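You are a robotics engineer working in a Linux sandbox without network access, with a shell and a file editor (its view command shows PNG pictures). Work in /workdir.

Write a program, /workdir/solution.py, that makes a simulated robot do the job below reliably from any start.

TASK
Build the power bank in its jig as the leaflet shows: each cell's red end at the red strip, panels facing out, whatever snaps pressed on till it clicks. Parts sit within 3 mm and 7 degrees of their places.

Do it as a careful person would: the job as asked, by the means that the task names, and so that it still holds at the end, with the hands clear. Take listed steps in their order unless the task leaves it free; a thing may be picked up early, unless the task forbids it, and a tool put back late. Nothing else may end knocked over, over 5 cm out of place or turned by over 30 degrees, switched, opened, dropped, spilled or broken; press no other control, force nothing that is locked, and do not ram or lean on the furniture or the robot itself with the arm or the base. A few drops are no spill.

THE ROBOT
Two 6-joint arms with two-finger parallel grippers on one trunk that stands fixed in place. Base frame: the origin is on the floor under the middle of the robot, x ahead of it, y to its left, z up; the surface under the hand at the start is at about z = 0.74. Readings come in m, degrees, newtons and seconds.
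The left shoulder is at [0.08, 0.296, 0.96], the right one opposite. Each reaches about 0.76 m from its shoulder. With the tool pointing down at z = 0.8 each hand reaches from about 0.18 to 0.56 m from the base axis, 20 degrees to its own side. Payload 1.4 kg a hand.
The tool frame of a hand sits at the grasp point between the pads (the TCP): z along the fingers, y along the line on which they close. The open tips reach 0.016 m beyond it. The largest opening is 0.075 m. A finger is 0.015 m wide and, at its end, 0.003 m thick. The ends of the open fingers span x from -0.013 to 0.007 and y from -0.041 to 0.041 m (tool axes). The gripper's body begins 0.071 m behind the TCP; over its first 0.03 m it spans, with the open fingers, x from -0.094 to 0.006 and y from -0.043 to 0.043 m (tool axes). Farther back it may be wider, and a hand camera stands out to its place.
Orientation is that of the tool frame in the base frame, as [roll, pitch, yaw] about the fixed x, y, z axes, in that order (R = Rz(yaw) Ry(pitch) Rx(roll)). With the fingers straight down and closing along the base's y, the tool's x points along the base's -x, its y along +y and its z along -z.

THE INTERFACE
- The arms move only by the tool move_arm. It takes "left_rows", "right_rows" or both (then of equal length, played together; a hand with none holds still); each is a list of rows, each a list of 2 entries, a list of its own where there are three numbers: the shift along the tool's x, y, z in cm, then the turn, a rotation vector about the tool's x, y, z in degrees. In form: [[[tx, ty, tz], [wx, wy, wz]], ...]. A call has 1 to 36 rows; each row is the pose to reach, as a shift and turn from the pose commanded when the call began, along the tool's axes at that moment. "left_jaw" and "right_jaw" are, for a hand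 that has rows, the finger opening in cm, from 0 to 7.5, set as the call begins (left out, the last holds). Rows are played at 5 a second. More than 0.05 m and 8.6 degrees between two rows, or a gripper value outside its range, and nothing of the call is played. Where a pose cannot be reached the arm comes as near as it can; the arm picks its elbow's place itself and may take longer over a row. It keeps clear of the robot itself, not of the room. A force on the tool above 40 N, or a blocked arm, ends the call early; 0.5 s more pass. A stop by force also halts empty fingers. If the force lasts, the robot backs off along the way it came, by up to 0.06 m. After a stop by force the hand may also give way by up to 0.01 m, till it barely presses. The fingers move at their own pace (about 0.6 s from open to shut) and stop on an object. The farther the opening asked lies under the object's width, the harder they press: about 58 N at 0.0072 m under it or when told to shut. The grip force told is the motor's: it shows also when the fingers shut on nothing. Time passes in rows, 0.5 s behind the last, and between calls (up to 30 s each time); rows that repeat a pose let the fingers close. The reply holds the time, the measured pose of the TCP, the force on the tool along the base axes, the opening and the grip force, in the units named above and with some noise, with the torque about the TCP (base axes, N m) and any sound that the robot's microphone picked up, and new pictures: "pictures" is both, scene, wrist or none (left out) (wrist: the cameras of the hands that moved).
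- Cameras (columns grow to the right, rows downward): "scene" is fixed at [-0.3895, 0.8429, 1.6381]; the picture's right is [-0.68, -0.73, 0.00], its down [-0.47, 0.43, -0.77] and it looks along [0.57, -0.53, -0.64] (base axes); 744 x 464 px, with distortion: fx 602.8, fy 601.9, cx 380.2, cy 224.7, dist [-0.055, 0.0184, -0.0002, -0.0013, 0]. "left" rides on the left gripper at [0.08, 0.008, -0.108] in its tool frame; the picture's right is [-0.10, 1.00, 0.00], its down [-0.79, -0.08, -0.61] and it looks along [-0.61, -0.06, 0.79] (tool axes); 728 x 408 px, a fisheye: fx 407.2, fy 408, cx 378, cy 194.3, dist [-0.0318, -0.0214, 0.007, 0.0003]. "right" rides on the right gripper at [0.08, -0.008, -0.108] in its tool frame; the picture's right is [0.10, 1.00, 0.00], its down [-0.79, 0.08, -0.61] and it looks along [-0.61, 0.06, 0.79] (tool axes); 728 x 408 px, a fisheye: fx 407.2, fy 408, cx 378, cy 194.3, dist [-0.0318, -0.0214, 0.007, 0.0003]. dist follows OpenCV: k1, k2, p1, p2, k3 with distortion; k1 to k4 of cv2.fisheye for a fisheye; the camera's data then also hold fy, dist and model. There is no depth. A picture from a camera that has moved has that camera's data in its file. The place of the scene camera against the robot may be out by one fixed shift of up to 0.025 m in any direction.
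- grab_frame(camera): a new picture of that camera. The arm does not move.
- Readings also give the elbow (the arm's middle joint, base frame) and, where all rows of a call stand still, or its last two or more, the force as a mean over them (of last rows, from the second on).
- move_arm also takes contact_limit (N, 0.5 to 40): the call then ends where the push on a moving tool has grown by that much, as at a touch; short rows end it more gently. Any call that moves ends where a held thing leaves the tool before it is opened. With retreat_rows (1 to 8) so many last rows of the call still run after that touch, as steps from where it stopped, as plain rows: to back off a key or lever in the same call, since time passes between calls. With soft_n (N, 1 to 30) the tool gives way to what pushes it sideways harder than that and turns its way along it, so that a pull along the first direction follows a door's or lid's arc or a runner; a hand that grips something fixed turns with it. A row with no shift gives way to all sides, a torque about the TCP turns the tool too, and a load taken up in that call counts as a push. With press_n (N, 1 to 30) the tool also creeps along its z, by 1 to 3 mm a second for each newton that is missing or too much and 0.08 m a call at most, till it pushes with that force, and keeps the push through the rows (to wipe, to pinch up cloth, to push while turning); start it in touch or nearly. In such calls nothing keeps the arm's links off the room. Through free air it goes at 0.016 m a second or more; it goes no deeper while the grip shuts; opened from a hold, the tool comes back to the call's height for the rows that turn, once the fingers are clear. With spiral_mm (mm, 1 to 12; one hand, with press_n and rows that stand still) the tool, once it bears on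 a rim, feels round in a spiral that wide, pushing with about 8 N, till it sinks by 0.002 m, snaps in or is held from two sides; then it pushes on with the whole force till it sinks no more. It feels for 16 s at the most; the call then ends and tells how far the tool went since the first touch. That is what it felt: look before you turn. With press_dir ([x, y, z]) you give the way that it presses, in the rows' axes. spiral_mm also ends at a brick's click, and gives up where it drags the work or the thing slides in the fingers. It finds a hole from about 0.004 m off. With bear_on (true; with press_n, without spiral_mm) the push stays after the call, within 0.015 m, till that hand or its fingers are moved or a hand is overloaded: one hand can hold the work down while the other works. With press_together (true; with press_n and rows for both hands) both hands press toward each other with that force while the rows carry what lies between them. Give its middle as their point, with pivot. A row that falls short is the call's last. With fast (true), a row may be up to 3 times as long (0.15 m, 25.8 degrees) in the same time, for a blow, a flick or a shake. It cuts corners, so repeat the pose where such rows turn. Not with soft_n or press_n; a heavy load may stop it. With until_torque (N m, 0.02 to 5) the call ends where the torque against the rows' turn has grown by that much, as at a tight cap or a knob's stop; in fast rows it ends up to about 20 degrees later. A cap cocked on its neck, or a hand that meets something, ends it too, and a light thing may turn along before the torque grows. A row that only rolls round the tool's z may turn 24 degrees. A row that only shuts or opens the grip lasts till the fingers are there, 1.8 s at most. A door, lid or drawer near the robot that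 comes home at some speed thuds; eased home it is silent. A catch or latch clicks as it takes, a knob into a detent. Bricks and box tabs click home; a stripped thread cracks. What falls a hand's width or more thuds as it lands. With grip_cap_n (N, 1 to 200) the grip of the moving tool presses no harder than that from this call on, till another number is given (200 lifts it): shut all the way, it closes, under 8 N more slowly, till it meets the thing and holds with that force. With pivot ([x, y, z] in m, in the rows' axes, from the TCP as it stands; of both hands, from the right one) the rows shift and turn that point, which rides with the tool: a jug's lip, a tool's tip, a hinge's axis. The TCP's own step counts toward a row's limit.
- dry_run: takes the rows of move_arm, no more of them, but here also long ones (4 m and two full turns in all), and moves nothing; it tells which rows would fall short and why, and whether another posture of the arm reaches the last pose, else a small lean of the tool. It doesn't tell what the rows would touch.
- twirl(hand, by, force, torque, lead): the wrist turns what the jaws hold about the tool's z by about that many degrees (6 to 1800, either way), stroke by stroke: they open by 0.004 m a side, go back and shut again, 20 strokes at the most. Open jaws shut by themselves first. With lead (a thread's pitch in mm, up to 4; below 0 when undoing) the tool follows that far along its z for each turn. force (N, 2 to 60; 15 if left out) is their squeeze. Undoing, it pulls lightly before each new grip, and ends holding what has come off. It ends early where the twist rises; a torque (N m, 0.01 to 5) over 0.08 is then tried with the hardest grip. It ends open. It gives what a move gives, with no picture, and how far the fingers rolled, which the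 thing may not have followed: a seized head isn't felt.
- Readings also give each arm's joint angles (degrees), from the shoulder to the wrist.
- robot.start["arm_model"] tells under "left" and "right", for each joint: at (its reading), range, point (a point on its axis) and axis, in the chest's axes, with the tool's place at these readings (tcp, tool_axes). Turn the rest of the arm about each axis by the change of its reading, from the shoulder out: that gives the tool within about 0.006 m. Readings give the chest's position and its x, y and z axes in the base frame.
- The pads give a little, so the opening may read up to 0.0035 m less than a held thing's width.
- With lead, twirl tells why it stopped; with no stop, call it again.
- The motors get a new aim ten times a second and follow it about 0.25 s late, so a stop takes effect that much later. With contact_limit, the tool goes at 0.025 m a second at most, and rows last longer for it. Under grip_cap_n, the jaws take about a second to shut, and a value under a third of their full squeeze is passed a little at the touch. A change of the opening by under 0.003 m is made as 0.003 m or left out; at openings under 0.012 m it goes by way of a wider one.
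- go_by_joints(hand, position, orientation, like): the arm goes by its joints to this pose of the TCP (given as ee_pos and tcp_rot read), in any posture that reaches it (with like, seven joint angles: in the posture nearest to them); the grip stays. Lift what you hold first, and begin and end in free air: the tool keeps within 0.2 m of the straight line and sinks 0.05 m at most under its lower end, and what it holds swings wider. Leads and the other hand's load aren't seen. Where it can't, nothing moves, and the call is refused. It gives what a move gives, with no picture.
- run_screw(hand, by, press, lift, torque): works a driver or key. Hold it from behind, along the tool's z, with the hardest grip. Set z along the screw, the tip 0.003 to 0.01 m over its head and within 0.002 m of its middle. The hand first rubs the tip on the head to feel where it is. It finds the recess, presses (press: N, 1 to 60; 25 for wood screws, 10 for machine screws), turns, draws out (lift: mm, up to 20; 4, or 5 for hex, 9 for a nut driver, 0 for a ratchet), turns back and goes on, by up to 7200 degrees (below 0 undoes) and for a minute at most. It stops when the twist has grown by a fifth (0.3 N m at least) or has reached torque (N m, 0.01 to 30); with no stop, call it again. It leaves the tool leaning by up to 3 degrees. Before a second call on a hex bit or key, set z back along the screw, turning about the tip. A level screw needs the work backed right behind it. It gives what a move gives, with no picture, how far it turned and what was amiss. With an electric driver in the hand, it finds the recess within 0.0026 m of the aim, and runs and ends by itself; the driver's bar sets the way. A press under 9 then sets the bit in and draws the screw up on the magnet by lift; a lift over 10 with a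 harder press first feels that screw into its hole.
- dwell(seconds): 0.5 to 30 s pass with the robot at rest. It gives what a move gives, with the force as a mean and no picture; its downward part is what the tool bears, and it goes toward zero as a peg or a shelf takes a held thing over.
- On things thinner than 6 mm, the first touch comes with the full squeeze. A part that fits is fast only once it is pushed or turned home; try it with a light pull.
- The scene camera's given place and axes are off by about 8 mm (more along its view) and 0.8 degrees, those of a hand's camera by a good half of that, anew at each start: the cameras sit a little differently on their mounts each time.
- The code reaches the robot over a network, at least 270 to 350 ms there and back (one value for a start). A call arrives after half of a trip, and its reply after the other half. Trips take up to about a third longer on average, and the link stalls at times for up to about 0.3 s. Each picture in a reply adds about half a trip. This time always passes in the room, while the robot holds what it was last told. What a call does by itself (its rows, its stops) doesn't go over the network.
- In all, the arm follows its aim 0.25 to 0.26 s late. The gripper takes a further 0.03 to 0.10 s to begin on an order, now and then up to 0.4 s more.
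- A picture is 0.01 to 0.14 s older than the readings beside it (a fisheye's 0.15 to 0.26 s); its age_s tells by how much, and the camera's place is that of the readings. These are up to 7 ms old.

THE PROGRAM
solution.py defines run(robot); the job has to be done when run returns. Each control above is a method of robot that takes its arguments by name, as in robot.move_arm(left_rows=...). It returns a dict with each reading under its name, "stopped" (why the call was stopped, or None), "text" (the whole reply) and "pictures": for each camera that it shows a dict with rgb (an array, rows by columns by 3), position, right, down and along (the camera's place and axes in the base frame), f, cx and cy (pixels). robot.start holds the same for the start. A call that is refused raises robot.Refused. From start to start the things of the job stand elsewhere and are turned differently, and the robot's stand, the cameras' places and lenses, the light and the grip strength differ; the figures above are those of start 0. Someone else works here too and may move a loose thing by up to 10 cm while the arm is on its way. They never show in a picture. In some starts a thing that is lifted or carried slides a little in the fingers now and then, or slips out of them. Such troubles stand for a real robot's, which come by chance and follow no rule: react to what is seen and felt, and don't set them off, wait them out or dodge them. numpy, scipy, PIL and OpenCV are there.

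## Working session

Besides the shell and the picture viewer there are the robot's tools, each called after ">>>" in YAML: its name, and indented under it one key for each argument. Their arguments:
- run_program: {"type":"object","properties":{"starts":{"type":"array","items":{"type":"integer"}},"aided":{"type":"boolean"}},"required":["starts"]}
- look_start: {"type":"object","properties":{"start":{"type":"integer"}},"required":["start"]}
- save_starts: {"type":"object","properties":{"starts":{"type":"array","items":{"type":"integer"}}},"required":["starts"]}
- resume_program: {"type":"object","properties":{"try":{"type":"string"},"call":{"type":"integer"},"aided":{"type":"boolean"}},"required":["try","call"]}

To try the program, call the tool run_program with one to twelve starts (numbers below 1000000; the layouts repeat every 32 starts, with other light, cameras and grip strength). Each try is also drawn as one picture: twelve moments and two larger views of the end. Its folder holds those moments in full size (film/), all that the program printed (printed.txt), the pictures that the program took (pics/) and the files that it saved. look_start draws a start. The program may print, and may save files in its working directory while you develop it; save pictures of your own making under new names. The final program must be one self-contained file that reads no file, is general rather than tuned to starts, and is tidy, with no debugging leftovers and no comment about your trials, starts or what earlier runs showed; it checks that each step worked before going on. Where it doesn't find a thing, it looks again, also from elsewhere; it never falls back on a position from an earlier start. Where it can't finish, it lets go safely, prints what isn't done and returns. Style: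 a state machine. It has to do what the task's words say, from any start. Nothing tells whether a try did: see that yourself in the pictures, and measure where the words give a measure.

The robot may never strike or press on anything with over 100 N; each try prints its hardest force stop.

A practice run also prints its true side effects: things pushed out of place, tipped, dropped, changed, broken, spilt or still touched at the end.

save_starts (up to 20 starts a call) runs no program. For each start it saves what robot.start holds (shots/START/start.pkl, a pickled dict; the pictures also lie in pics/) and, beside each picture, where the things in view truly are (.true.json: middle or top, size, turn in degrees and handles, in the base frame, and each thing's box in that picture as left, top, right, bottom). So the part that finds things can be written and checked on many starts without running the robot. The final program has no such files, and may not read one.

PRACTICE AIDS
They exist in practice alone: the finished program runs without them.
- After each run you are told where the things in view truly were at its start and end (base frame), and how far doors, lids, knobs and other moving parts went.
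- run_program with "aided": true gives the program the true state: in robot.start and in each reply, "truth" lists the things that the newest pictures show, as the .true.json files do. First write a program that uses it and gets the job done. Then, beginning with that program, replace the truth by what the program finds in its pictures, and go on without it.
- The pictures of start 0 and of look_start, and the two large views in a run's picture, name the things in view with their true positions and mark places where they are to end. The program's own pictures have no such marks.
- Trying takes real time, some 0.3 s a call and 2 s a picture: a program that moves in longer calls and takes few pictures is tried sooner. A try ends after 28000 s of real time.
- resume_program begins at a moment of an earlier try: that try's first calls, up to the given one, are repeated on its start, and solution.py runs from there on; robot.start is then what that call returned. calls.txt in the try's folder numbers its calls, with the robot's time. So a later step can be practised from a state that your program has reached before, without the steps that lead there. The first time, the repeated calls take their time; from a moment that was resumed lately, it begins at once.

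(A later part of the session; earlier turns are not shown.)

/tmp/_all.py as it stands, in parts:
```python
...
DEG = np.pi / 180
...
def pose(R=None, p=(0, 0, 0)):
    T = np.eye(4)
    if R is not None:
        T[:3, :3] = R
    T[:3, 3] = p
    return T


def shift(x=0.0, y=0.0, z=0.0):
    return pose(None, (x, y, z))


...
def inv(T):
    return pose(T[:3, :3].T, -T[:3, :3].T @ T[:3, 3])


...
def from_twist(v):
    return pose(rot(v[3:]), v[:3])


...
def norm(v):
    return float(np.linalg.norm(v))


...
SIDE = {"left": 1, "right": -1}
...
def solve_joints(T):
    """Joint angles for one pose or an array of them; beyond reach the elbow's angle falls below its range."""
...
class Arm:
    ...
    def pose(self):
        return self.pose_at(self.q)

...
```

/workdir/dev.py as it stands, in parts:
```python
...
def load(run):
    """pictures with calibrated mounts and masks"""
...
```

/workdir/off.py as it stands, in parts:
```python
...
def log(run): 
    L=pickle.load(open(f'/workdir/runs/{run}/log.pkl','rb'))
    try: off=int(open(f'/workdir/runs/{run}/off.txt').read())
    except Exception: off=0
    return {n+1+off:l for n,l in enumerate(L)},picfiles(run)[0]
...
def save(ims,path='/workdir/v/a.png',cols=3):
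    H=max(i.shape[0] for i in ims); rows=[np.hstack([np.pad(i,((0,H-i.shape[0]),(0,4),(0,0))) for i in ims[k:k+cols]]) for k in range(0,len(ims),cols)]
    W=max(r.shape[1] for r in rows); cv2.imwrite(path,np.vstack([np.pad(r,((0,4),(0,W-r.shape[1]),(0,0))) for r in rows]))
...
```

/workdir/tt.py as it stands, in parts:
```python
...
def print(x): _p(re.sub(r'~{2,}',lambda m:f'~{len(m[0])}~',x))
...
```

```bash
cd /workdir; cat > tset.py <<'E'
import sys,pickle,numpy as np
run,a,b=sys.argv[1],int(sys.argv[2]),int(sys.argv[3])
L=pickle.load(open(f'/workdir/runs/{run}/log.pkl','rb'))
for n,(c,k,r) in enumerate(L,1):
    if a<=n<=b:
        h='left' if 'left_rows' in k else 'right'
        rows=k.get(h+'_rows',[])
        print(n,len(rows),np.round(np.array(rows[-1][0])*10,1) if rows else '',np.round(np.array(r[h+'_ee_pos'])*1000,1),r[h+'_joint angles'],r[h+'_contact_force'])
E
python3 tset.py 034_start81 27 35; python3 tset.py 034_start81 57 65; grep -h "settle" runs/034_start*/trace.txt | wc -l; for r in runs/034_start*; do echo -n "$r: "; grep -B1 "grip 0.0 ->" $r/trace.txt | grep settle | awk '{printf "%s ", $5}'; echo; done
```

```text
27 4 [14.1  0.  41.9] [582.3 276.6 805.7] [2.8, 58.1, 0.0, 57.2, 58.8, 105.3, 97.7] [7.4, -0.8, -0.5]
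28 3 [ 3.1  0.5 11.6] [580.4 275.9 791.7] [2.8, 59.2, 0.0, 58.1, 57.3, 105.3, 97.7] [-1.0, 0.2, 0.4]
29 1 [-0.1 -0.9  1.8] [581.9 276.6 789.5] [2.8, 59.8, 0.0, 57.5, 57.3, 105.3, 97.7] [-10.1, 1.6, 1.2]
30 5 [ 3.5  0.8 13.4] [584.7 276.  777.4] [2.8, 61.2, 0.0, 57.7, 55.4, 105.3, 97.7] [-2.9, 0.4, 1.0]
31 1 [-0.3  1.6  1.2] [584.  277.2 775.4] [2.7, 61.1, 0.0, 58.3, 54.9, 105.3, 97.7] [2.4, -1.0, 0.6]
32 1 [ 0.3  0.9 -0.5] [580.7 276.9 772. ] [2.7, 61.1, 0.0, 59.0, 54.7, 105.3, 97.7] [1.4, -0.9, -0.2]
33 1 [-0.4 -2.1 -2.7] [581.  276.5 773.4] [2.8, 61.1, 0.0, 58.7, 55.1, 105.3, 97.7] [-1.1, 0.3, -1.1]
34 1 [-0.4 -1.7 -1.6] [585.4 277.  779.4] [2.7, 61.1, 0.0, 57.3, 55.7, 105.3, 97.7] [-2.4, -0.5, 0.2]
35 1 [0. 0. 0.] [582.9 277.1 780.1] [2.7, 61.1, 0.0, 57.1, 56.5, 105.3, 97.2] [-2.0, -0.2, 0.3]
57 4 [ 3.2 -0.8 44.6] [538.  303.4 801.7] [-5.3, 53.1, 0.0, 68.2, 57.6, 91.1, 89.4] [-7.3, 0.4, 1.4]
58 3 [ 0.2  0.2 12.1] [539.7 303.6 789.4] [-5.3, 54.4, 0.0, 68.7, 55.6, 91.1, 89.6] [1.0, 0.0, 0.6]
59 1 [0.2 1.6 2.6] [537.1 303.5 785.2] [-5.3, 54.4, 0.0, 69.7, 54.9, 91.1, 89.6] [0.8, 0.0, 0.8]
60 5 [ 0.5 -0.3 13.4] [536.9 303.2 774.4] [-5.3, 55.3, 0.0, 70.6, 53.0, 91.1, 89.6] [0.5, 0.7, 1.4]
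61 1 [ 0.  -0.7  1.9] [536.  303.  770.3] [-5.3, 55.8, 0.0, 70.5, 52.9, 91.1, 89.7] [-3.2, 0.5, 0.4]
62 1 [-0.1 -1.5 -1.3] [539.4 304.8 772.2] [-5.5, 56.1, 0.0, 69.7, 53.1, 91.0, 89.6] [-4.4, -0.8, 0.5]
63 1 [1.1 1.4 0.1] [539.7 302.6 771.5] [-5.2, 56.1, 0.0, 69.7, 53.0, 91.1, 89.7] [-0.4, 0.4, -1.0]
64 1 [-0.7  1.5 -0.4] [535.3 302.4 767.9] [-5.2, 56.0, 0.0, 70.7, 52.7, 91.1, 89.7] [9.0, 1.4, -3.2]
65 1 [0. 0. 0.] [536.7 302.  767.8] [-5.2, 55.8, 0.0, 71.2, 51.8, 91.1, 89.9] [2.4, 0.6, 0.3]
583
runs/034_start64: 0.5 -0.8 0.2 0.7 0.4 0.1 0.4 0.9 -0.2 1.1 0.4 0.3 -0.3 -0.5 -0.4 0.3 0.4 -0.3 0.1 
runs/034_start65: 0.8 0.7 
runs/034_start66: -0.8 0.1 0.2 -0.8 0.4 0.0 0.1 0.3 0.1 0.5 0.2 -0.2 0.7 0.1 0.5 0.0 -0.3 -0.6 -0.1 -1.3 0.2 
runs/034_start67: 0.0 0.7 0.7 0.1 0.2 0.7 0.3 0.3 0.8 -0.1 -0.6 
runs/034_start69: 0.2 -0.1 -0.1 0.4 -0.2 -0.1 0.5 -0.2 -0.0 -0.7 0.8 1.6 -0.5 -0.2 0.2 -0.2 -0.8 3.6 -0.1 
runs/034_start70: 0.5 2.0 -0.1 0.6 -0.7 -0.6 0.1 0.1 1.6 0.7 -0.7 -0.4 -0.6 2.9 0.2 -2.0 1.9 -2.1 0.3 -0.2 
runs/034_start74: 1.9 -0.6 0.3 0.7 -0.1 0.4 -0.5 0.4 -0.3 0.2 0.4 0.1 0.5 -3.3 -0.8 -0.8 -0.5 0.3 0.2 -0.2 
runs/034_start76: -0.0 3.5 0.5 0.1 -0.6 0.3 0.4 -0.3 0.4 1.0 0.4 -0.3 1.9 -0.1 -0.6 -0.8 2.1 -0.3 
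runs/034_start77: 3.3 0.4 -0.2 0.5 -0.3 0.7 0.9 0.4 0.6 0.7 0.4 0.4 3.0 1.0 0.7 -0.7 1.9 -0.4 -0.1 
runs/034_start81: -3.6 4.0 
runs/034_start84: 0.8 0.3 0.3 0.3 0.7 -0.5 0.6 0.5 -0.6 0.8 0.2 0.5 2.2 0.7 2.5 3.0 -0.1 1.1 -0.3 0.1 
runs/034_start86: 1.1 
```

```bash
cd /workdir; cat src/e_kinematics.py; cat src/j_plan.py
```

```text
# ---------------------------------------------------------------- the arms' geometry

SHOULDER, UPPER_ARM, FOREARM, ELBOW_OFFSET, WRIST, HAND, TCP_OFFSET = 0.02, 0.264, 0.245, 0.06, 0.074, 0.1663, 0.0443
JOINT_LOW = np.array([-140, -88, 24, -88, -88, -118]) * DEG
JOINT_HIGH = np.array([140, 118, 175, 88, 88, 118]) * DEG
STIFFNESS = np.array([80, 78, 78, 11, 10, 10.0])
FRICTION = np.array([0.2, 0.55, 0.45, 0.06, 0.035, 0.035])
LINKS = [(Z, SHOULDER * X), (Y, UPPER_ARM * Z), (Y, FOREARM * Z - ELBOW_OFFSET * X), (Y, WRIST * Z), (X, 0 * Z),
         (Z, TCP_OFFSET * X + HAND * Z)]
LINK_WEIGHTS = np.array([0, 14.7, 9.8, 4.4, 3.9, 6.9])
DOWN = np.diag([-1.0, 1, -1])


def pointing(yaw, pitch=0.0, roll=0.0):
    """A tool's orientation (degrees): fingers down and camera toward the robot, then leant outward and turned."""
    return rot(Z * yaw * DEG) @ rot(-Y * pitch * DEG) @ rot(X * roll * DEG) @ DOWN


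def chain(q):
    """The tool's pose, and each joint's place and axis, as seen from the arm's base."""
    R, p, places, axes = np.eye(3), np.zeros(3), [], []
    for (axis, link), angle in zip(LINKS, q):
        places.append(p)
        axes.append(R @ axis)
        R = R @ rot(axis * angle)
        p = p + R @ link
    return pose(R, p), np.array(places), np.array(axes)


def gravity_torques(q):
    T, places, axes = chain(q)
    centres = np.vstack([(places[:4] + places[1:5]) / 2, places[5] + 0.02 * T[:3, 2], places[5] + T[:3, :3] @ [0.02, 0, 0.06]])
    moments = np.cumsum((centres * LINK_WEIGHTS[:, None])[::-1], 0)[::-1] - places * np.cumsum(LINK_WEIGHTS[::-1])[::-1, None]
    return axes[:, 1] * moments[:, 0] - axes[:, 0] * moments[:, 1]


def solve_joints(T):
    """Joint angles for one pose or an array of them; beyond reach the elbow's angle falls below its range."""
    R = T[..., :3, :3]
    wrist = T[..., :3, 3] - R @ LINKS[5][1]
    swing = np.arctan2(wrist[..., 1], wrist[..., 0])
    c, s = np.cos(swing)[..., None], np.sin(swing)[..., None]
    outward, sideways, upward = c * R[..., 0, :] + s * R[..., 1, :], c * R[..., 1, :] - s * R[..., 0, :], R[..., 2, :]
    lean = -np.arcsin(sideways[..., 2].clip(-1, 1))
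    slope = np.arctan2(outward[..., 2], upward[..., 2]) % (2 * np.pi)
    spin = np.arctan2(sideways[..., 0], sideways[..., 1])
    out = np.hypot(wrist[..., 0], wrist[..., 1]) - SHOULDER - WRIST * np.sin(slope)
    rise = wrist[..., 2] - WRIST * np.cos(slope)
    forearm = np.hypot(FOREARM, ELBOW_OFFSET)
    bend = np.arccos(((out ** 2 + rise ** 2 - UPPER_ARM ** 2 - forearm ** 2) / (2 * UPPER_ARM * forearm)).clip(-1, 1))
    shoulder = np.arctan2(out, rise) - np.arctan2(forearm * np.sin(bend), UPPER_ARM + forearm * np.cos(bend))
    elbow = bend + np.arctan2(ELBOW_OFFSET, FOREARM)
    return np.stack([swing, shoulder, elbow, slope - shoulder - elbow, lean, spin], -1)


def leeway(q):
    """How far the joints are from their limits; the nearly straight elbow gains little reach by turning."""
    return np.minimum((q - JOINT_LOW) * [1, 1, 0.45, 1, 1, 1], JOINT_HIGH - q).min(-1)


def within_limits(q):
    """The allowed joint angles that keep the hand nearest to where q would put it."""
    return (q + max(JOINT_LOW[2] - q[2], 0) * np.array([0, -0.49, 1, -0.51, 0, 0])).clip(JOINT_LOW, JOINT_HIGH)


# ---------------------------------------------------------------- choosing a hand and a grasp

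def hand_surface():
    """Points on the shut hand in the tool's axes, and the way each moves along y as the hand opens."""
    points, sides = [], []
    for z in np.array([16, 13, 10, 6, 2, -4, -11, -18, -25, -33, -43, -53, -66]) * MM:
        back = np.interp(-z, np.r_[-FINGER_BACK[:, 2], 0.07], np.r_[FINGER_BACK[:, 0], -0.06])
        thickness = np.interp(-z, np.r_[-TIP, -FINGER_OUTER[:, 2]], np.r_[2.6 * MM, FINGER_OUTER[:, 1]])
        for x in np.linspace(back, 6.8 * MM, 4):
            points += [(x, side * y, z) for side in BOTH for y in (0, thickness)]
            sides += [-1, -1, 1, 1]
    body = [(x, y, z) for x in np.linspace(-94, 6, 5) for y in np.linspace(-46, 46, 5) for z in (-71, -101)]
    camera = [(80 + x, y, -108 + z) for x in (-18, 18) for y in (-26, 0, 26) for z in (-25, 8)]
    return np.vstack([points, np.array(body + camera) * MM]), np.r_[sides, np.zeros(len(body + camera))]


HAND_POINTS, HAND_SIDES = hand_surface()
HAND_CORNERS = HAND_POINTS[ConvexHull(HAND_POINTS[:, ::2]).vertices]
PLATE = np.array([0.169, 0.856]) + np.outer(HAND_SIDES == 0, [0.014, 0.011])    # how far ahead or how high each point has to be
ROOMY = 8 * MM
LEAST_LEEWAY = 2.5 * DEG
DETOUR = 3.0


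def hand_points(T, opening):
    """The hand's surface for one pose or an array of them."""
    local = HAND_POINTS + np.multiply.outer(opening, np.outer(HAND_SIDES / 2, Y))
    return local @ np.swapaxes(T[..., :3, :3], -1, -2) + T[..., None, :3, 3]


def clearance(points, bodies):
    """For each set of points, how near it comes to the table or to any of the bodies, up to ROOMY."""
    gaps = np.minimum(points[..., 2].min(1) - TABLE_Z, ROOMY)
    first, last = points.min((0, 1), initial=np.inf), points.max((0, 1), initial=-np.inf)
    for body in bodies:
        corners = apply(body.pose, body.shape.corners)
        low, high = corners.min(0) - ROOMY, corners.max(0) + ROOMY
        if (last > low).all() and (first < high).all():
            sets, near = np.nonzero(((points > low) & (points < high)).all(2))
            np.minimum.at(gaps, sets, body.distance(points[sets, near]))
    return gaps


def off_plate(points):
    """The shift that takes the hand's points clear of the plate on which the arms stand."""
    depth = (PLATE - points[..., ::2]).clip(0)
    ahead = depth[..., 0] < depth[..., 1]
    return (depth[..., 0] * ahead).max(-1)[..., None] * X + (depth[..., 1] * ~ahead).max(-1)[..., None] * Z


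def off_shoulder(arm, T):
    """The shift that takes wrist and camera clear of the nearer shoulder, for one pose or an array of them."""
    shifts = 0
    for point, radius in (-LINKS[5][1], 0.155), (arm.mount[:3, 3], 0.12):
        place = T[..., :3, 3] + T[..., :3, :3] @ point + shifts
        out = (place - arm.base[0, 3] * X - abs(arm.base[1, 3]) * np.sign(place) * Y) * [1, 1, 0]
        shifts = shifts + out * (radius / np.linalg.norm(out, axis=-1, keepdims=True) - 1).clip(0)
    return shifts


def reach_costs(arm, T):
    """The cost of tool poses for their nearness to the joints' limits."""
    room = arm.leeway(T)
    usable = (room > LEAST_LEEWAY) & ~off_shoulder(arm, T).any(-1)
    return np.where(usable, 1.5 * np.maximum(0, 1 - room / (12 * DEG)) ** 2, np.inf)


def blind(arm, T, point):
    """For each tool pose, whether the plate hides the surroundings of a point from the camera."""
    (edge, top), eye = PLATE[0], T[..., :3, 3] + T[..., :3, :3] @ arm.mount[:3, 3]
    share = (top - point[2]) / np.maximum(eye[..., 2] - point[2], top - point[2])
    return (eye[..., 0] < edge + 0.01) & (share * eye[..., 0] + (1 - share) * (point[0] - 0.03) < edge)


def crowding(arm, T, openings, bodies, least, costs=0.0):
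    """The cost of each pose of the hand for its nearness to the joints' limits and to other things."""
    costs = costs + reach_costs(arm, T)
    usable = np.flatnonzero(np.isfinite(costs))
    points = hand_points(T[usable], openings[usable])
    gaps = np.where(off_plate(points).any(1), -np.inf, clearance(points, bodies))
    costs[usable] += np.where(gaps > least, (np.maximum(0, least + 4 * MM - gaps) / (3 * MM)) ** 2, np.inf)
    return costs


def rolled(T, angle):
    """Tool poses leant sideways about their pads."""
    pads, axes = T[:, :3, 3] + T[:, :3, :3] @ PAD, unit(np.cross(T[:, :3, 1], Z))
    R, leant = Rotation.from_rotvec(axes * angle).as_matrix(), T.copy()
    leant[:, :3, :3] = R @ T[:, :3, :3]
    leant[:, :3, 3] = pads - leant[:, :3, :3] @ PAD
    return leant


def pick_costs(arm, kind, T, bodies, wanted):
    """For each wanted grasp of a part lying at T: the least cost, and the tool's pose and opening that give it."""
    grasps, part = kind.grasps, Body(kind.shape, T)
    costs, poses, openings = np.full(len(wanted), np.inf), grasps.poses.copy(), grasps.widths.copy()
    for roll in sorted(np.arange(-kind.roll, kind.roll + 1, 5), key=abs):
        for (play, price), stance in product(((kind.play, 0), (0.6 * kind.play, 0.4), (4 * MM, 1.5)), kind.stances(T)):
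            straight, price = stance @ grasps.poses, price + (roll / 18) ** 2
            chosen = np.flatnonzero(wanted & (straight[:, 2, 2] < -0.55) & (costs > price))
            tool, opening = rolled(straight[chosen], roll * DEG), np.minimum(grasps.widths[chosen] + play, WIDE)
            cost = crowding(arm, tool, opening, [*bodies, part], 0.3 * MM, price)
            cost += reach_costs(arm, shift(z=25 * MM) @ tool)
            better = cost < costs[chosen]
            costs[chosen[better]], poses[chosen[better]] = cost[better], tool[better]
            openings[chosen[better]] = opening[better]
    return costs + grasps.costs + blind(arm, shift(z=50 * MM) @ poses, part.place), poses, openings


def put_costs(arm, grasps, widths, goal, bodies, drop):
    """For each grasp, the cost of bringing the part to the goal and letting it go a little above it."""
    tool = shift(z=drop) @ goal @ grasps
    lean = np.arccos(-tool[:, 2, 2].clip(-1, 1)) / DEG
    steep = np.where(lean < 57, (lean / 47) ** 2 + (np.maximum(lean - 31, 0) / 9) ** 2, np.inf)
    return crowding(arm, tool, widths + 1 * MM, bodies, -0.6 * MM, steep) + reach_costs(arm, shift(z=25 * MM) @ tool)


def eased(T):
    """Tool poses, turned back about their pads where they lean a little more than the table allows."""
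    pitch = np.arctan2(-T[..., 2, 0], -T[..., 2, 2]).ravel()
    back = np.clip(pitch - pitch.clip(-32 * DEG, 38 * DEG), -22 * DEG, 22 * DEG)
    turns = np.tile(np.eye(4), (len(back), 1, 1))
    turns[:, :3, :3] = Rotation.from_rotvec(np.outer(back, Y)).as_matrix()
    return T @ shift(*PAD) @ turns.reshape(T.shape) @ shift(*-PAD)


def table_costs(arm, T):
    """A rough cost of tool poses that take a part from the bare table."""
    lowest = (T[..., 2, :3] @ HAND_CORNERS.T).min(-1) + T[..., 2, 3]
    nearest = (T[..., 0, :3] @ HAND_CORNERS.T).min(-1) + T[..., 0, 3]
    usable = (lowest > TABLE_Z + 0.5 * MM) & (nearest > 0.21) & (T[..., 2, 2] < -0.55) & (abs(T[..., 2, 1]) < 0.1)
    return np.where(usable, reach_costs(arm, T), np.inf)


class Carry:
    """One pick and put: by which arm, with which grasp, and where the part is to go."""

    def __init__(self, cost=np.inf, arm=None, index=0, pick=None, opening=0.0, goal=None, final=True):
        self.cost, self.arm, self.index, self.pick, self.opening = cost, arm, index, pick, opening
        self.goal, self.final = goal, final


def cheapest(carries):
    return min(carries, key=lambda carry: carry.cost, default=Carry())


class Planner:
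    """Finds the easiest way to bring a part to its seat, by way of the table where one grasp won't do."""

    def __init__(self, scene, part, seat):
        self.scene, self.part, self.kind, self.arms = scene, part, part.kind, scene.survey.arms
        self.bodies = scene.bodies(part) + [scene.leaflet] * bool(scene.leaflet)
        self.goals = [scene.housing.pose @ seat @ twin for twin in self.kind.twins]
        self.seating = {arm: self.costs_to(arm, self.goals, self.kind.guides.home) for arm in self.arms}

    def costs_to(self, arm, goals, drop):
        grasps = self.kind.grasps
        return np.array([put_costs(arm, grasps.poses, grasps.widths, goal, self.bodies, drop) for goal in goals])

    def picks(self, arm, T, wanted):
        """As pick_costs, with a price on the grasps that are like one that has failed."""
        costs, poses, openings = pick_costs(arm, self.kind, T, self.bodies, wanted)
        grasps = self.kind.grasps.poses
        for index in [index for other, index in self.part.shunned if other is arm]:
            costs += 2.5 * np.exp(-4 * ((grasps - grasps[index]) ** 2).sum((1, 2)))
        return costs, poses, openings

    def direct(self, T, arms):
        """The best carry from the pose T straight to the seat; a part that can be stood upright first has to be."""
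        carries, tumbled = [], self.kind.stands and len(self.kind.rests) > 1 and T[2, 2] < 0.7
        for arm in () if tumbled else arms:
            picks, poses, openings = self.picks(arm, T, np.isfinite(self.seating[arm]).any(0))
            costs = self.seating[arm] + picks
            goal, index = np.unravel_index(costs.argmin(), costs.shape)
            carries.append(Carry(costs.min(), arm, index, poses[index], openings[index], self.goals[goal]))
        return cheapest(carries)

    def free_spots(self, count=8):
        """Places on the bare table, spread out and with as much room round them as there is."""
        spots = np.array([(x, y, TABLE_Z + 4 * MM) for x in np.arange(0.25, 0.56, 0.015) for y in np.arange(-0.5, 0.56, 0.015)])
        room = np.min([body.distance(spots) for body in self.bodies], 0) - norm(self.kind.shape.bounds[1, :2])
        merits, chosen = np.minimum(room, 0.05) - 0.03 * abs(spots[:, 1]) - 0.05 * abs(spots[:, 0] - 0.36), []
        merits[room < 0] -= 0.02
        for _ in range(count):
            chosen.append(spots[merits.argmax()])
            merits[np.linalg.norm(spots - chosen[-1], axis=1) < 0.07] = -np.inf
        return chosen

    def stopovers(self, rests):
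        """Poses in which the part could rest on the table."""
        kind, poses = self.kind, []
        for x, y, _ in self.free_spots():
            for rest, yaw in product(rests, np.arange(0, 360, 20) * DEG):
                T = pose(rot(Z * yaw), (x, y, TABLE_Z + kind.half_height(rest))) @ rest
                if min(body.distance(apply(T, kind.shape.points[::3])).min() for body in self.bodies) > 8 * MM:
                    poses.append(T)
        return np.array(poses)

    def onward(self, stops):
        """For each arm, the cost of each grasp at each stopover; and the least cost from each stopover to the seat."""
        grasps = self.kind.grasps
        take = {arm: table_costs(arm, stops[:, None] @ grasps.poses) + grasps.costs for arm in self.arms}
        worth = np.min([(take[arm] + self.seating[arm].min(0)).min(1) for arm in self.arms], 0) + DETOUR
        return take, np.where(stops[:, 2, 2] < 0.7, np.inf, worth)

    def detour(self, T, arms):
        """The best carry to a place on the table from which the seat can be reached."""
        grasps, stops = self.kind.grasps, self.stopovers(self.kind.rests if self.kind.stands else ())
        if not len(stops):
            return Carry()
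        puts, (take, worth) = eased(stops[:, None] @ grasps.poses), self.onward(stops)
        put = {arm: table_costs(arm, puts) for arm in self.arms}
        twice = np.min([(take[arm] + (put[arm] + worth[:, None]).min(0)).min(1) for arm in self.arms], 0) + DETOUR
        worth = np.minimum(worth, twice)[:, None]
        carries = []
        for arm in arms:
            picks, poses, openings = self.picks(arm, T, np.isfinite(put[arm] + worth).any(0))
            costs = put[arm] + worth + picks
            stop, index = np.unravel_index(np.argsort(costs, None)[:600], costs.shape)
            costs = crowding(arm, puts[stop, index], grasps.widths[index] + 8 * MM, self.bodies, 0, costs[stop, index])
            stop, index = stop[costs.argmin()], index[costs.argmin()]
            carries.append(Carry(costs.min(), arm, index, poses[index], openings[index], stops[stop], False))
        return cheapest(carries)

    def aside(self, arm):
        """A place on the table for the part as it is held, if there is one."""
        stops = self.stopovers([pose(arm.held[:3, :3])])
        if len(stops):
            openings, worth = np.full(len(stops), arm.opening + 8 * MM), self.onward(stops)[1]
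            costs = crowding(arm, eased(stops @ arm.grasp), openings, self.bodies, -4 * MM, worth.clip(0, 3 * DETOUR))
            if np.isfinite(costs.min()):
                return stops[costs.argmin()]

    def drag(self, way):
        """The shifts by which the part can be dragged that way over the table, step by step."""
        shifts = np.outer(np.arange(1, 8) * 12 * MM, way)
        points = apply(self.part.pose, self.kind.shape.points) + shifts[:, None]
        room = np.min([body.distance(points).min(1) for body in self.bodies], 0)
        return shifts[np.minimum.accumulate(room) > min(room[0] - MM, 12 * MM)]

    def plan(self, T, arms):
        carry = self.direct(T, arms)
        return carry if carry.cost < DETOUR + 1 else cheapest([carry, self.detour(T, arms)])


def vantage(scene, arms, point, distance=0.11):
    """An arm and a pose of its tool from which its camera looks at a point."""
    turns = list(product(range(-90, 91, 15), range(-20, 51, 10)))
    poses = np.array([pose(pointing(*angles), point) @ shift(0.3 * distance, 0, -distance) for angles in turns])
    costs = np.array([(yaw / 90) ** 2 + ((pitch - 10) / 25) ** 2 for yaw, pitch in turns])
    bodies = [scene.leaflet] * bool(scene.leaflet)
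    costs = np.array([crowding(arm, poses, np.full(len(poses), WIDE), bodies, 4 * MM, costs) +
                      20 * blind(arm, poses, point) + 3 * max(0, -arm.side * point[1]) for arm in arms])
    arm, index = np.unravel_index(costs.argmin(), costs.shape)
    return (arms[arm], poses[index]) if np.isfinite(costs.min()) else (None, None)


def fingertips_on(arms, point, bodies, active, whim, rolls=(0,)):
    """An arm, a pose in which its shut fingertips touch a point, the place of the touch on the tool, and the cost.
    The pose is near the present one of the active arm, or chosen more at random the greater the whim."""
    poses = np.array([pose(pointing(*angles)) for angles in product(range(-120, 121, 10), range(0, 41, 5), rolls)])
    tips = np.array([HAND_POINTS[heights < heights.min() + 0.3 * MM].mean(0) for heights in poses[:, 2, :3] @ HAND_POINTS.T])
    poses[:, :3, 3] = point - np.einsum("nij,nj->ni", poses[:, :3, :3], tips)
    costs = np.array([crowding(arm, shift(z=3 * MM) @ poses, np.zeros(len(poses)), bodies, -2 * MM, 5 * (1 + poses[:, 2, 2])) +
                      (0.1 * ((poses - arm.pose)[:, :3, :3] ** 2).sum((1, 2)) if arm is active else 0.8) * (whim == 0)
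                      for arm in arms])
    costs += np.random.default_rng(whim).random(costs.shape) * (whim > 0)
    arm, index = np.unravel_index(costs.argmin(), costs.shape)
    return arms[arm], poses[index], tips[index], costs.min()
```

```bash
cd /workdir; cat > tjit.py <<'E'
import sys,pickle,glob,numpy as np
from scipy.spatial.transform import Rotation as Ro
D=[];Zr=[]
for f in sorted(glob.glob('runs/034_*/log.pkl'))+sorted(glob.glob('runs/029_*/log.pkl')):
    L=pickle.load(open(f,'rb')); prev=None; seq=[]
    for n in range(1,len(L)):
        c,k,r=L[n]; p=L[n-1][2]
        if c!='move_arm': continue
        h='left' if 'left_rows' in k else 'right'
        rows=k[h+'_rows']
        if len(rows)!=1 or h+'_jaw' in k: continue
        R=Ro.from_euler('xyz',p[h+'_tcp_rot'],degrees=True).as_matrix()
        cmd=R@np.array(rows[0][0])*10; d=(np.array(r[h+'_ee_pos'])-p[h+'_ee_pos'])*1000
        dq=np.array(r[h+'_joint angles'])-p[h+'_joint angles']
        k0=L[n-1][1]; np0=len(k0.get(h+'_rows',[]))
        (Zr if np.abs(cmd).max()<1e-3 else D).append(np.r_[cmd,d,dq,np0,np.hypot(r[h+'_ee_pos'][0]-.06,abs(r[h+'_ee_pos'][1])-.3)])
D=np.array(D);Zr=np.array(Zr)
print(len(D),len(Zr)); print('zero cmd: rms move',Zr[:,3:6].std(0).round(2),'p90',np.percentile(abs(Zr[:,3:6]),90,axis=0).round(2),'dq',Zr[:,6:13].std(0).round(2))
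for lo,hi in((0,.7),(.7,1.2),(1.2,2),(2,3),(3,6)):
    m=(np.linalg.norm(D[:,:3],axis=1)>lo)&(np.linalg.norm(D[:,:3],axis=1)<=hi)
    if m.sum()<5: continue
    g=[(D[m,i]@D[m,3+i])/(D[m,i]@D[m,i]) for i in range(3)]
    e=D[m,3:6]-D[m,:3]*g
    print(lo,hi,m.sum(),'gain',np.round(g,2),'resid',e.std(0).round(2),'p90',np.percentile(abs(e),90,axis=0).round(2),'dq',D[m,6:13].std(0).round(2))
for lo,hi in((0,.3),(.3,.38),(.38,.46),(.46,.7)):
    m=(D[:,-1]>lo)&(D[:,-1]<=hi)
    g=[(D[m,i]@D[m,3+i])/(D[m,i]@D[m,i]) for i in range(3)]
    e=D[m,3:6]-D[m,:3]*g
    print('reach',lo,hi,m.sum(),'gain',np.round(g,2),'resid',e.std(0).round(2))
for a in (1,0):
    m=(D[:,-2]==1)==a
    g=[(D[m,i]@D[m,3+i])/(D[m,i]@D[m,i]) for i in range(3)]
    e=D[m,3:6]-D[m,:3]*g
    print('prev single',a,m.sum(),'gain',np.round(g,2),'resid',e.std(0).round(2))
E
python3 tjit.py
```

```text
2022 2893
zero cmd: rms move [0.32 0.37 0.39] p90 [0.5 0.6 0.5] dq [0.06 0.06 0.   0.07 0.07 0.04 0.04]
0 0.7 8 gain [1.71 2.48 0.3 ] resid [0.95 0.19 0.46] p90 [1.27 0.25 0.91] dq [0.08 0.07 0.   0.2  0.13 0.03 0.07]
0.7 1.2 408 gain [1.01 1.14 0.75] resid [0.72 0.54 0.87] p90 [1.18 0.92 1.57] dq [0.1  0.15 0.   0.33 0.18 0.03 0.06]
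1.2 2 417 gain [1.21 1.22 0.99] resid [0.87 0.64 1.27] p90 [1.39 1.02 2.07] dq [0.12 0.18 0.   0.51 0.27 0.05 0.07]
2 3 499 gain [1.13 1.   1.09] resid [0.9  0.68 1.42] p90 [1.46 1.13 2.41] dq [0.12 0.21 0.   0.59 0.38 0.05 0.08]
3 6 465 gain [0.7  0.75 1.05] resid [1.12 0.91 1.95] p90 [2.08 1.5  4.03] dq [0.13 0.2  0.   0.74 0.55 0.07 0.09]
reach 0 0.3 103 gain [0.78 0.83 0.18] resid [0.77 0.5  0.76]
reach 0.3 0.38 215 gain [0.73 0.63 0.34] resid [0.67 0.75 1.18]
reach 0.38 0.46 737 gain [0.33 0.37 0.45] resid [1.01 0.96 1.71]
reach 0.46 0.7 967 gain [0.38 0.38 0.5 ] resid [1.28 0.95 2.05]
prev single 1 604 gain [1.41 1.37 1.28] resid [0.94 0.62 1.52]
prev single 0 1418 gain [0.27 0.32 0.41] resid [1.   0.92 1.6 ]
```

```bash
cd /workdir; cat > tjit2.py <<'E'
from off import *
D=[]
for f in sorted(glob.glob('runs/034_*/log.pkl'))+sorted(glob.glob('runs/029_*/log.pkl')):
    L=pickle.load(open(f,'rb')); aim={}; last={}
    for n,(c,k,r) in enumerate(L):
        for h in SIDE:
            base=shift(0.06,0.3*SIDE[h],0.96)
            M=inv(base)@pose(Rotation.from_euler('xyz',r[h+'_tcp_rot'],degrees=True).as_matrix(),r[h+'_ee_pos'])
            if c=='go_by_joints' and k['hand']==h:
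                aim[h]=inv(base)@pose(Rotation.from_euler('xyz',k['orientation'],degrees=True).as_matrix(),k['position']); last.pop(h,None)
            elif c=='move_arm' and h+'_rows' in k and h in aim:
                rows=k[h+'_rows']; old=aim[h]
                P=[old@from_twist(np.r_[np.array(x[0])/100,np.array(x[1])*DEG]) for x in rows]
                aim[h]=P[-1]
                if r['stopped'] or any('out of reach' in x for x in r): aim.pop(h); last.pop(h,None); continue
                q=solve_joints(M); qa=solve_joints(aim[h]); qo=solve_joints(old); ql=solve_joints(P[-2]) if len(P)>1 else qo
                if h in last: D.append(np.r_[(qa-qo)/DEG,(q-qa)/DEG,last[h],(qa-ql)/DEG,len(rows),h+'_jaw' in k,np.linalg.norm((M-aim[h])[:3,3])*1000,hash(f)%1000])
                last[h]=(q-qa)/DEG
D=np.array(D); np.save('/tmp/D.npy',D)
S=D[(D[:,24]==1)&(D[:,25]==0)&(abs(D[:,:6]).max(1)>1e-3)&(abs(D[:,:6]).max(1)<1.2)&(abs(D[:,12:18]).max(1)<1.3)]
print(len(S))
for j in range(4):
    print('joint',j)
    for lo,hi in((-1.2,-.5),(-.5,-.25),(-.25,-.1),(-.1,-.03),(-.03,.03),(.03,.1),(.1,.25),(.25,.5),(.5,1.2)):
        m=(S[:,j]>lo)&(S[:,j]<=hi)
        if m.sum()>4:
            mv=S[m,j]+S[m,6+j]-S[m,12+j]
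            print(f' cmd {S[m,j].mean():5.2f} n{m.sum():4d} err before {S[m,12+j].mean():5.2f}±{S[m,12+j].std():.2f} after {S[m,6+j].mean():5.2f}±{S[m,6+j].std():.2f} moved {mv.mean():5.2f}±{mv.std():.2f}')
E
python3 tjit2.py
```

```text
1825
joint 0
 cmd -0.28 n  20 err before  0.12±0.23 after  0.16±0.17 moved -0.24±0.13
 cmd -0.15 n 253 err before  0.10±0.16 after  0.11±0.13 moved -0.13±0.11
 cmd -0.06 n 403 err before  0.05±0.12 after  0.06±0.12 moved -0.05±0.08
 cmd  0.00 n 521 err before  0.01±0.11 after  0.01±0.12 moved  0.00±0.07
 cmd  0.06 n 380 err before -0.03±0.12 after -0.04±0.12 moved  0.05±0.07
 cmd  0.15 n 234 err before -0.05±0.16 after -0.07±0.13 moved  0.13±0.10
 cmd  0.30 n  14 err before -0.07±0.28 after -0.12±0.14 moved  0.24±0.20
joint 1
 cmd -0.77 n 154 err before -0.76±0.20 after -0.04±0.18 moved -0.05±0.15
 cmd -0.35 n 180 err before -0.30±0.20 after  0.02±0.22 moved -0.03±0.15
 cmd -0.16 n 210 err before -0.22±0.23 after -0.07±0.25 moved -0.01±0.11
 cmd -0.06 n 194 err before -0.25±0.26 after -0.17±0.25 moved  0.02±0.12
 cmd  0.00 n 177 err before -0.26±0.27 after -0.21±0.27 moved  0.05±0.11
 cmd  0.06 n 234 err before -0.30±0.27 after -0.26±0.26 moved  0.10±0.12
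 cmd  0.17 n 442 err before -0.31±0.27 after -0.31±0.24 moved  0.16±0.14
 cmd  0.34 n 206 err before -0.39±0.27 after -0.40±0.27 moved  0.32±0.22
 cmd  0.61 n  28 err before -0.45±0.34 after -0.40±0.34 moved  0.66±0.26
joint 2
 cmd -0.73 n 262 err before -0.09±0.59 after  0.20±0.53 moved -0.44±0.46
 cmd -0.37 n 273 err before -0.07±0.39 after  0.14±0.40 moved -0.15±0.27
 cmd -0.17 n 168 err before -0.02±0.35 after  0.10±0.39 moved -0.05±0.24
 cmd -0.07 n  73 err before  0.07±0.38 after  0.12±0.38 moved -0.01±0.21
 cmd  0.00 n  63 err before  0.00±0.31 after -0.02±0.32 moved -0.02±0.16
 cmd  0.07 n  81 err before  0.01±0.29 after -0.05±0.31 moved  0.01±0.19
 cmd  0.18 n 173 err before -0.04±0.31 after -0.14±0.32 moved  0.08±0.22
 cmd  0.37 n 331 err before -0.17±0.36 after -0.23±0.35 moved  0.31±0.26
 cmd  0.74 n 401 err before -0.23±0.46 after -0.27±0.43 moved  0.70±0.38
joint 3
 cmd -0.69 n 524 err before  0.16±0.47 after  0.25±0.34 moved -0.60±0.32
 cmd -0.38 n 337 err before  0.18±0.39 after  0.27±0.31 moved -0.30±0.24
 cmd -0.18 n 208 err before  0.16±0.33 after  0.23±0.33 moved -0.11±0.21
 cmd -0.07 n  88 err before  0.18±0.32 after  0.19±0.33 moved -0.06±0.18
 cmd -0.00 n  57 err before  0.21±0.29 after  0.19±0.30 moved -0.02±0.17
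 cmd  0.07 n  80 err before  0.18±0.31 after  0.14±0.32 moved  0.03±0.14
 cmd  0.17 n 167 err before  0.13±0.32 after -0.01±0.32 moved  0.03±0.19
 cmd  0.35 n 247 err before  0.24±0.34 after -0.03±0.34 moved  0.09±0.18
 cmd  0.71 n 117 err before  0.41±0.46 after -0.04±0.34 moved  0.26±0.25
```

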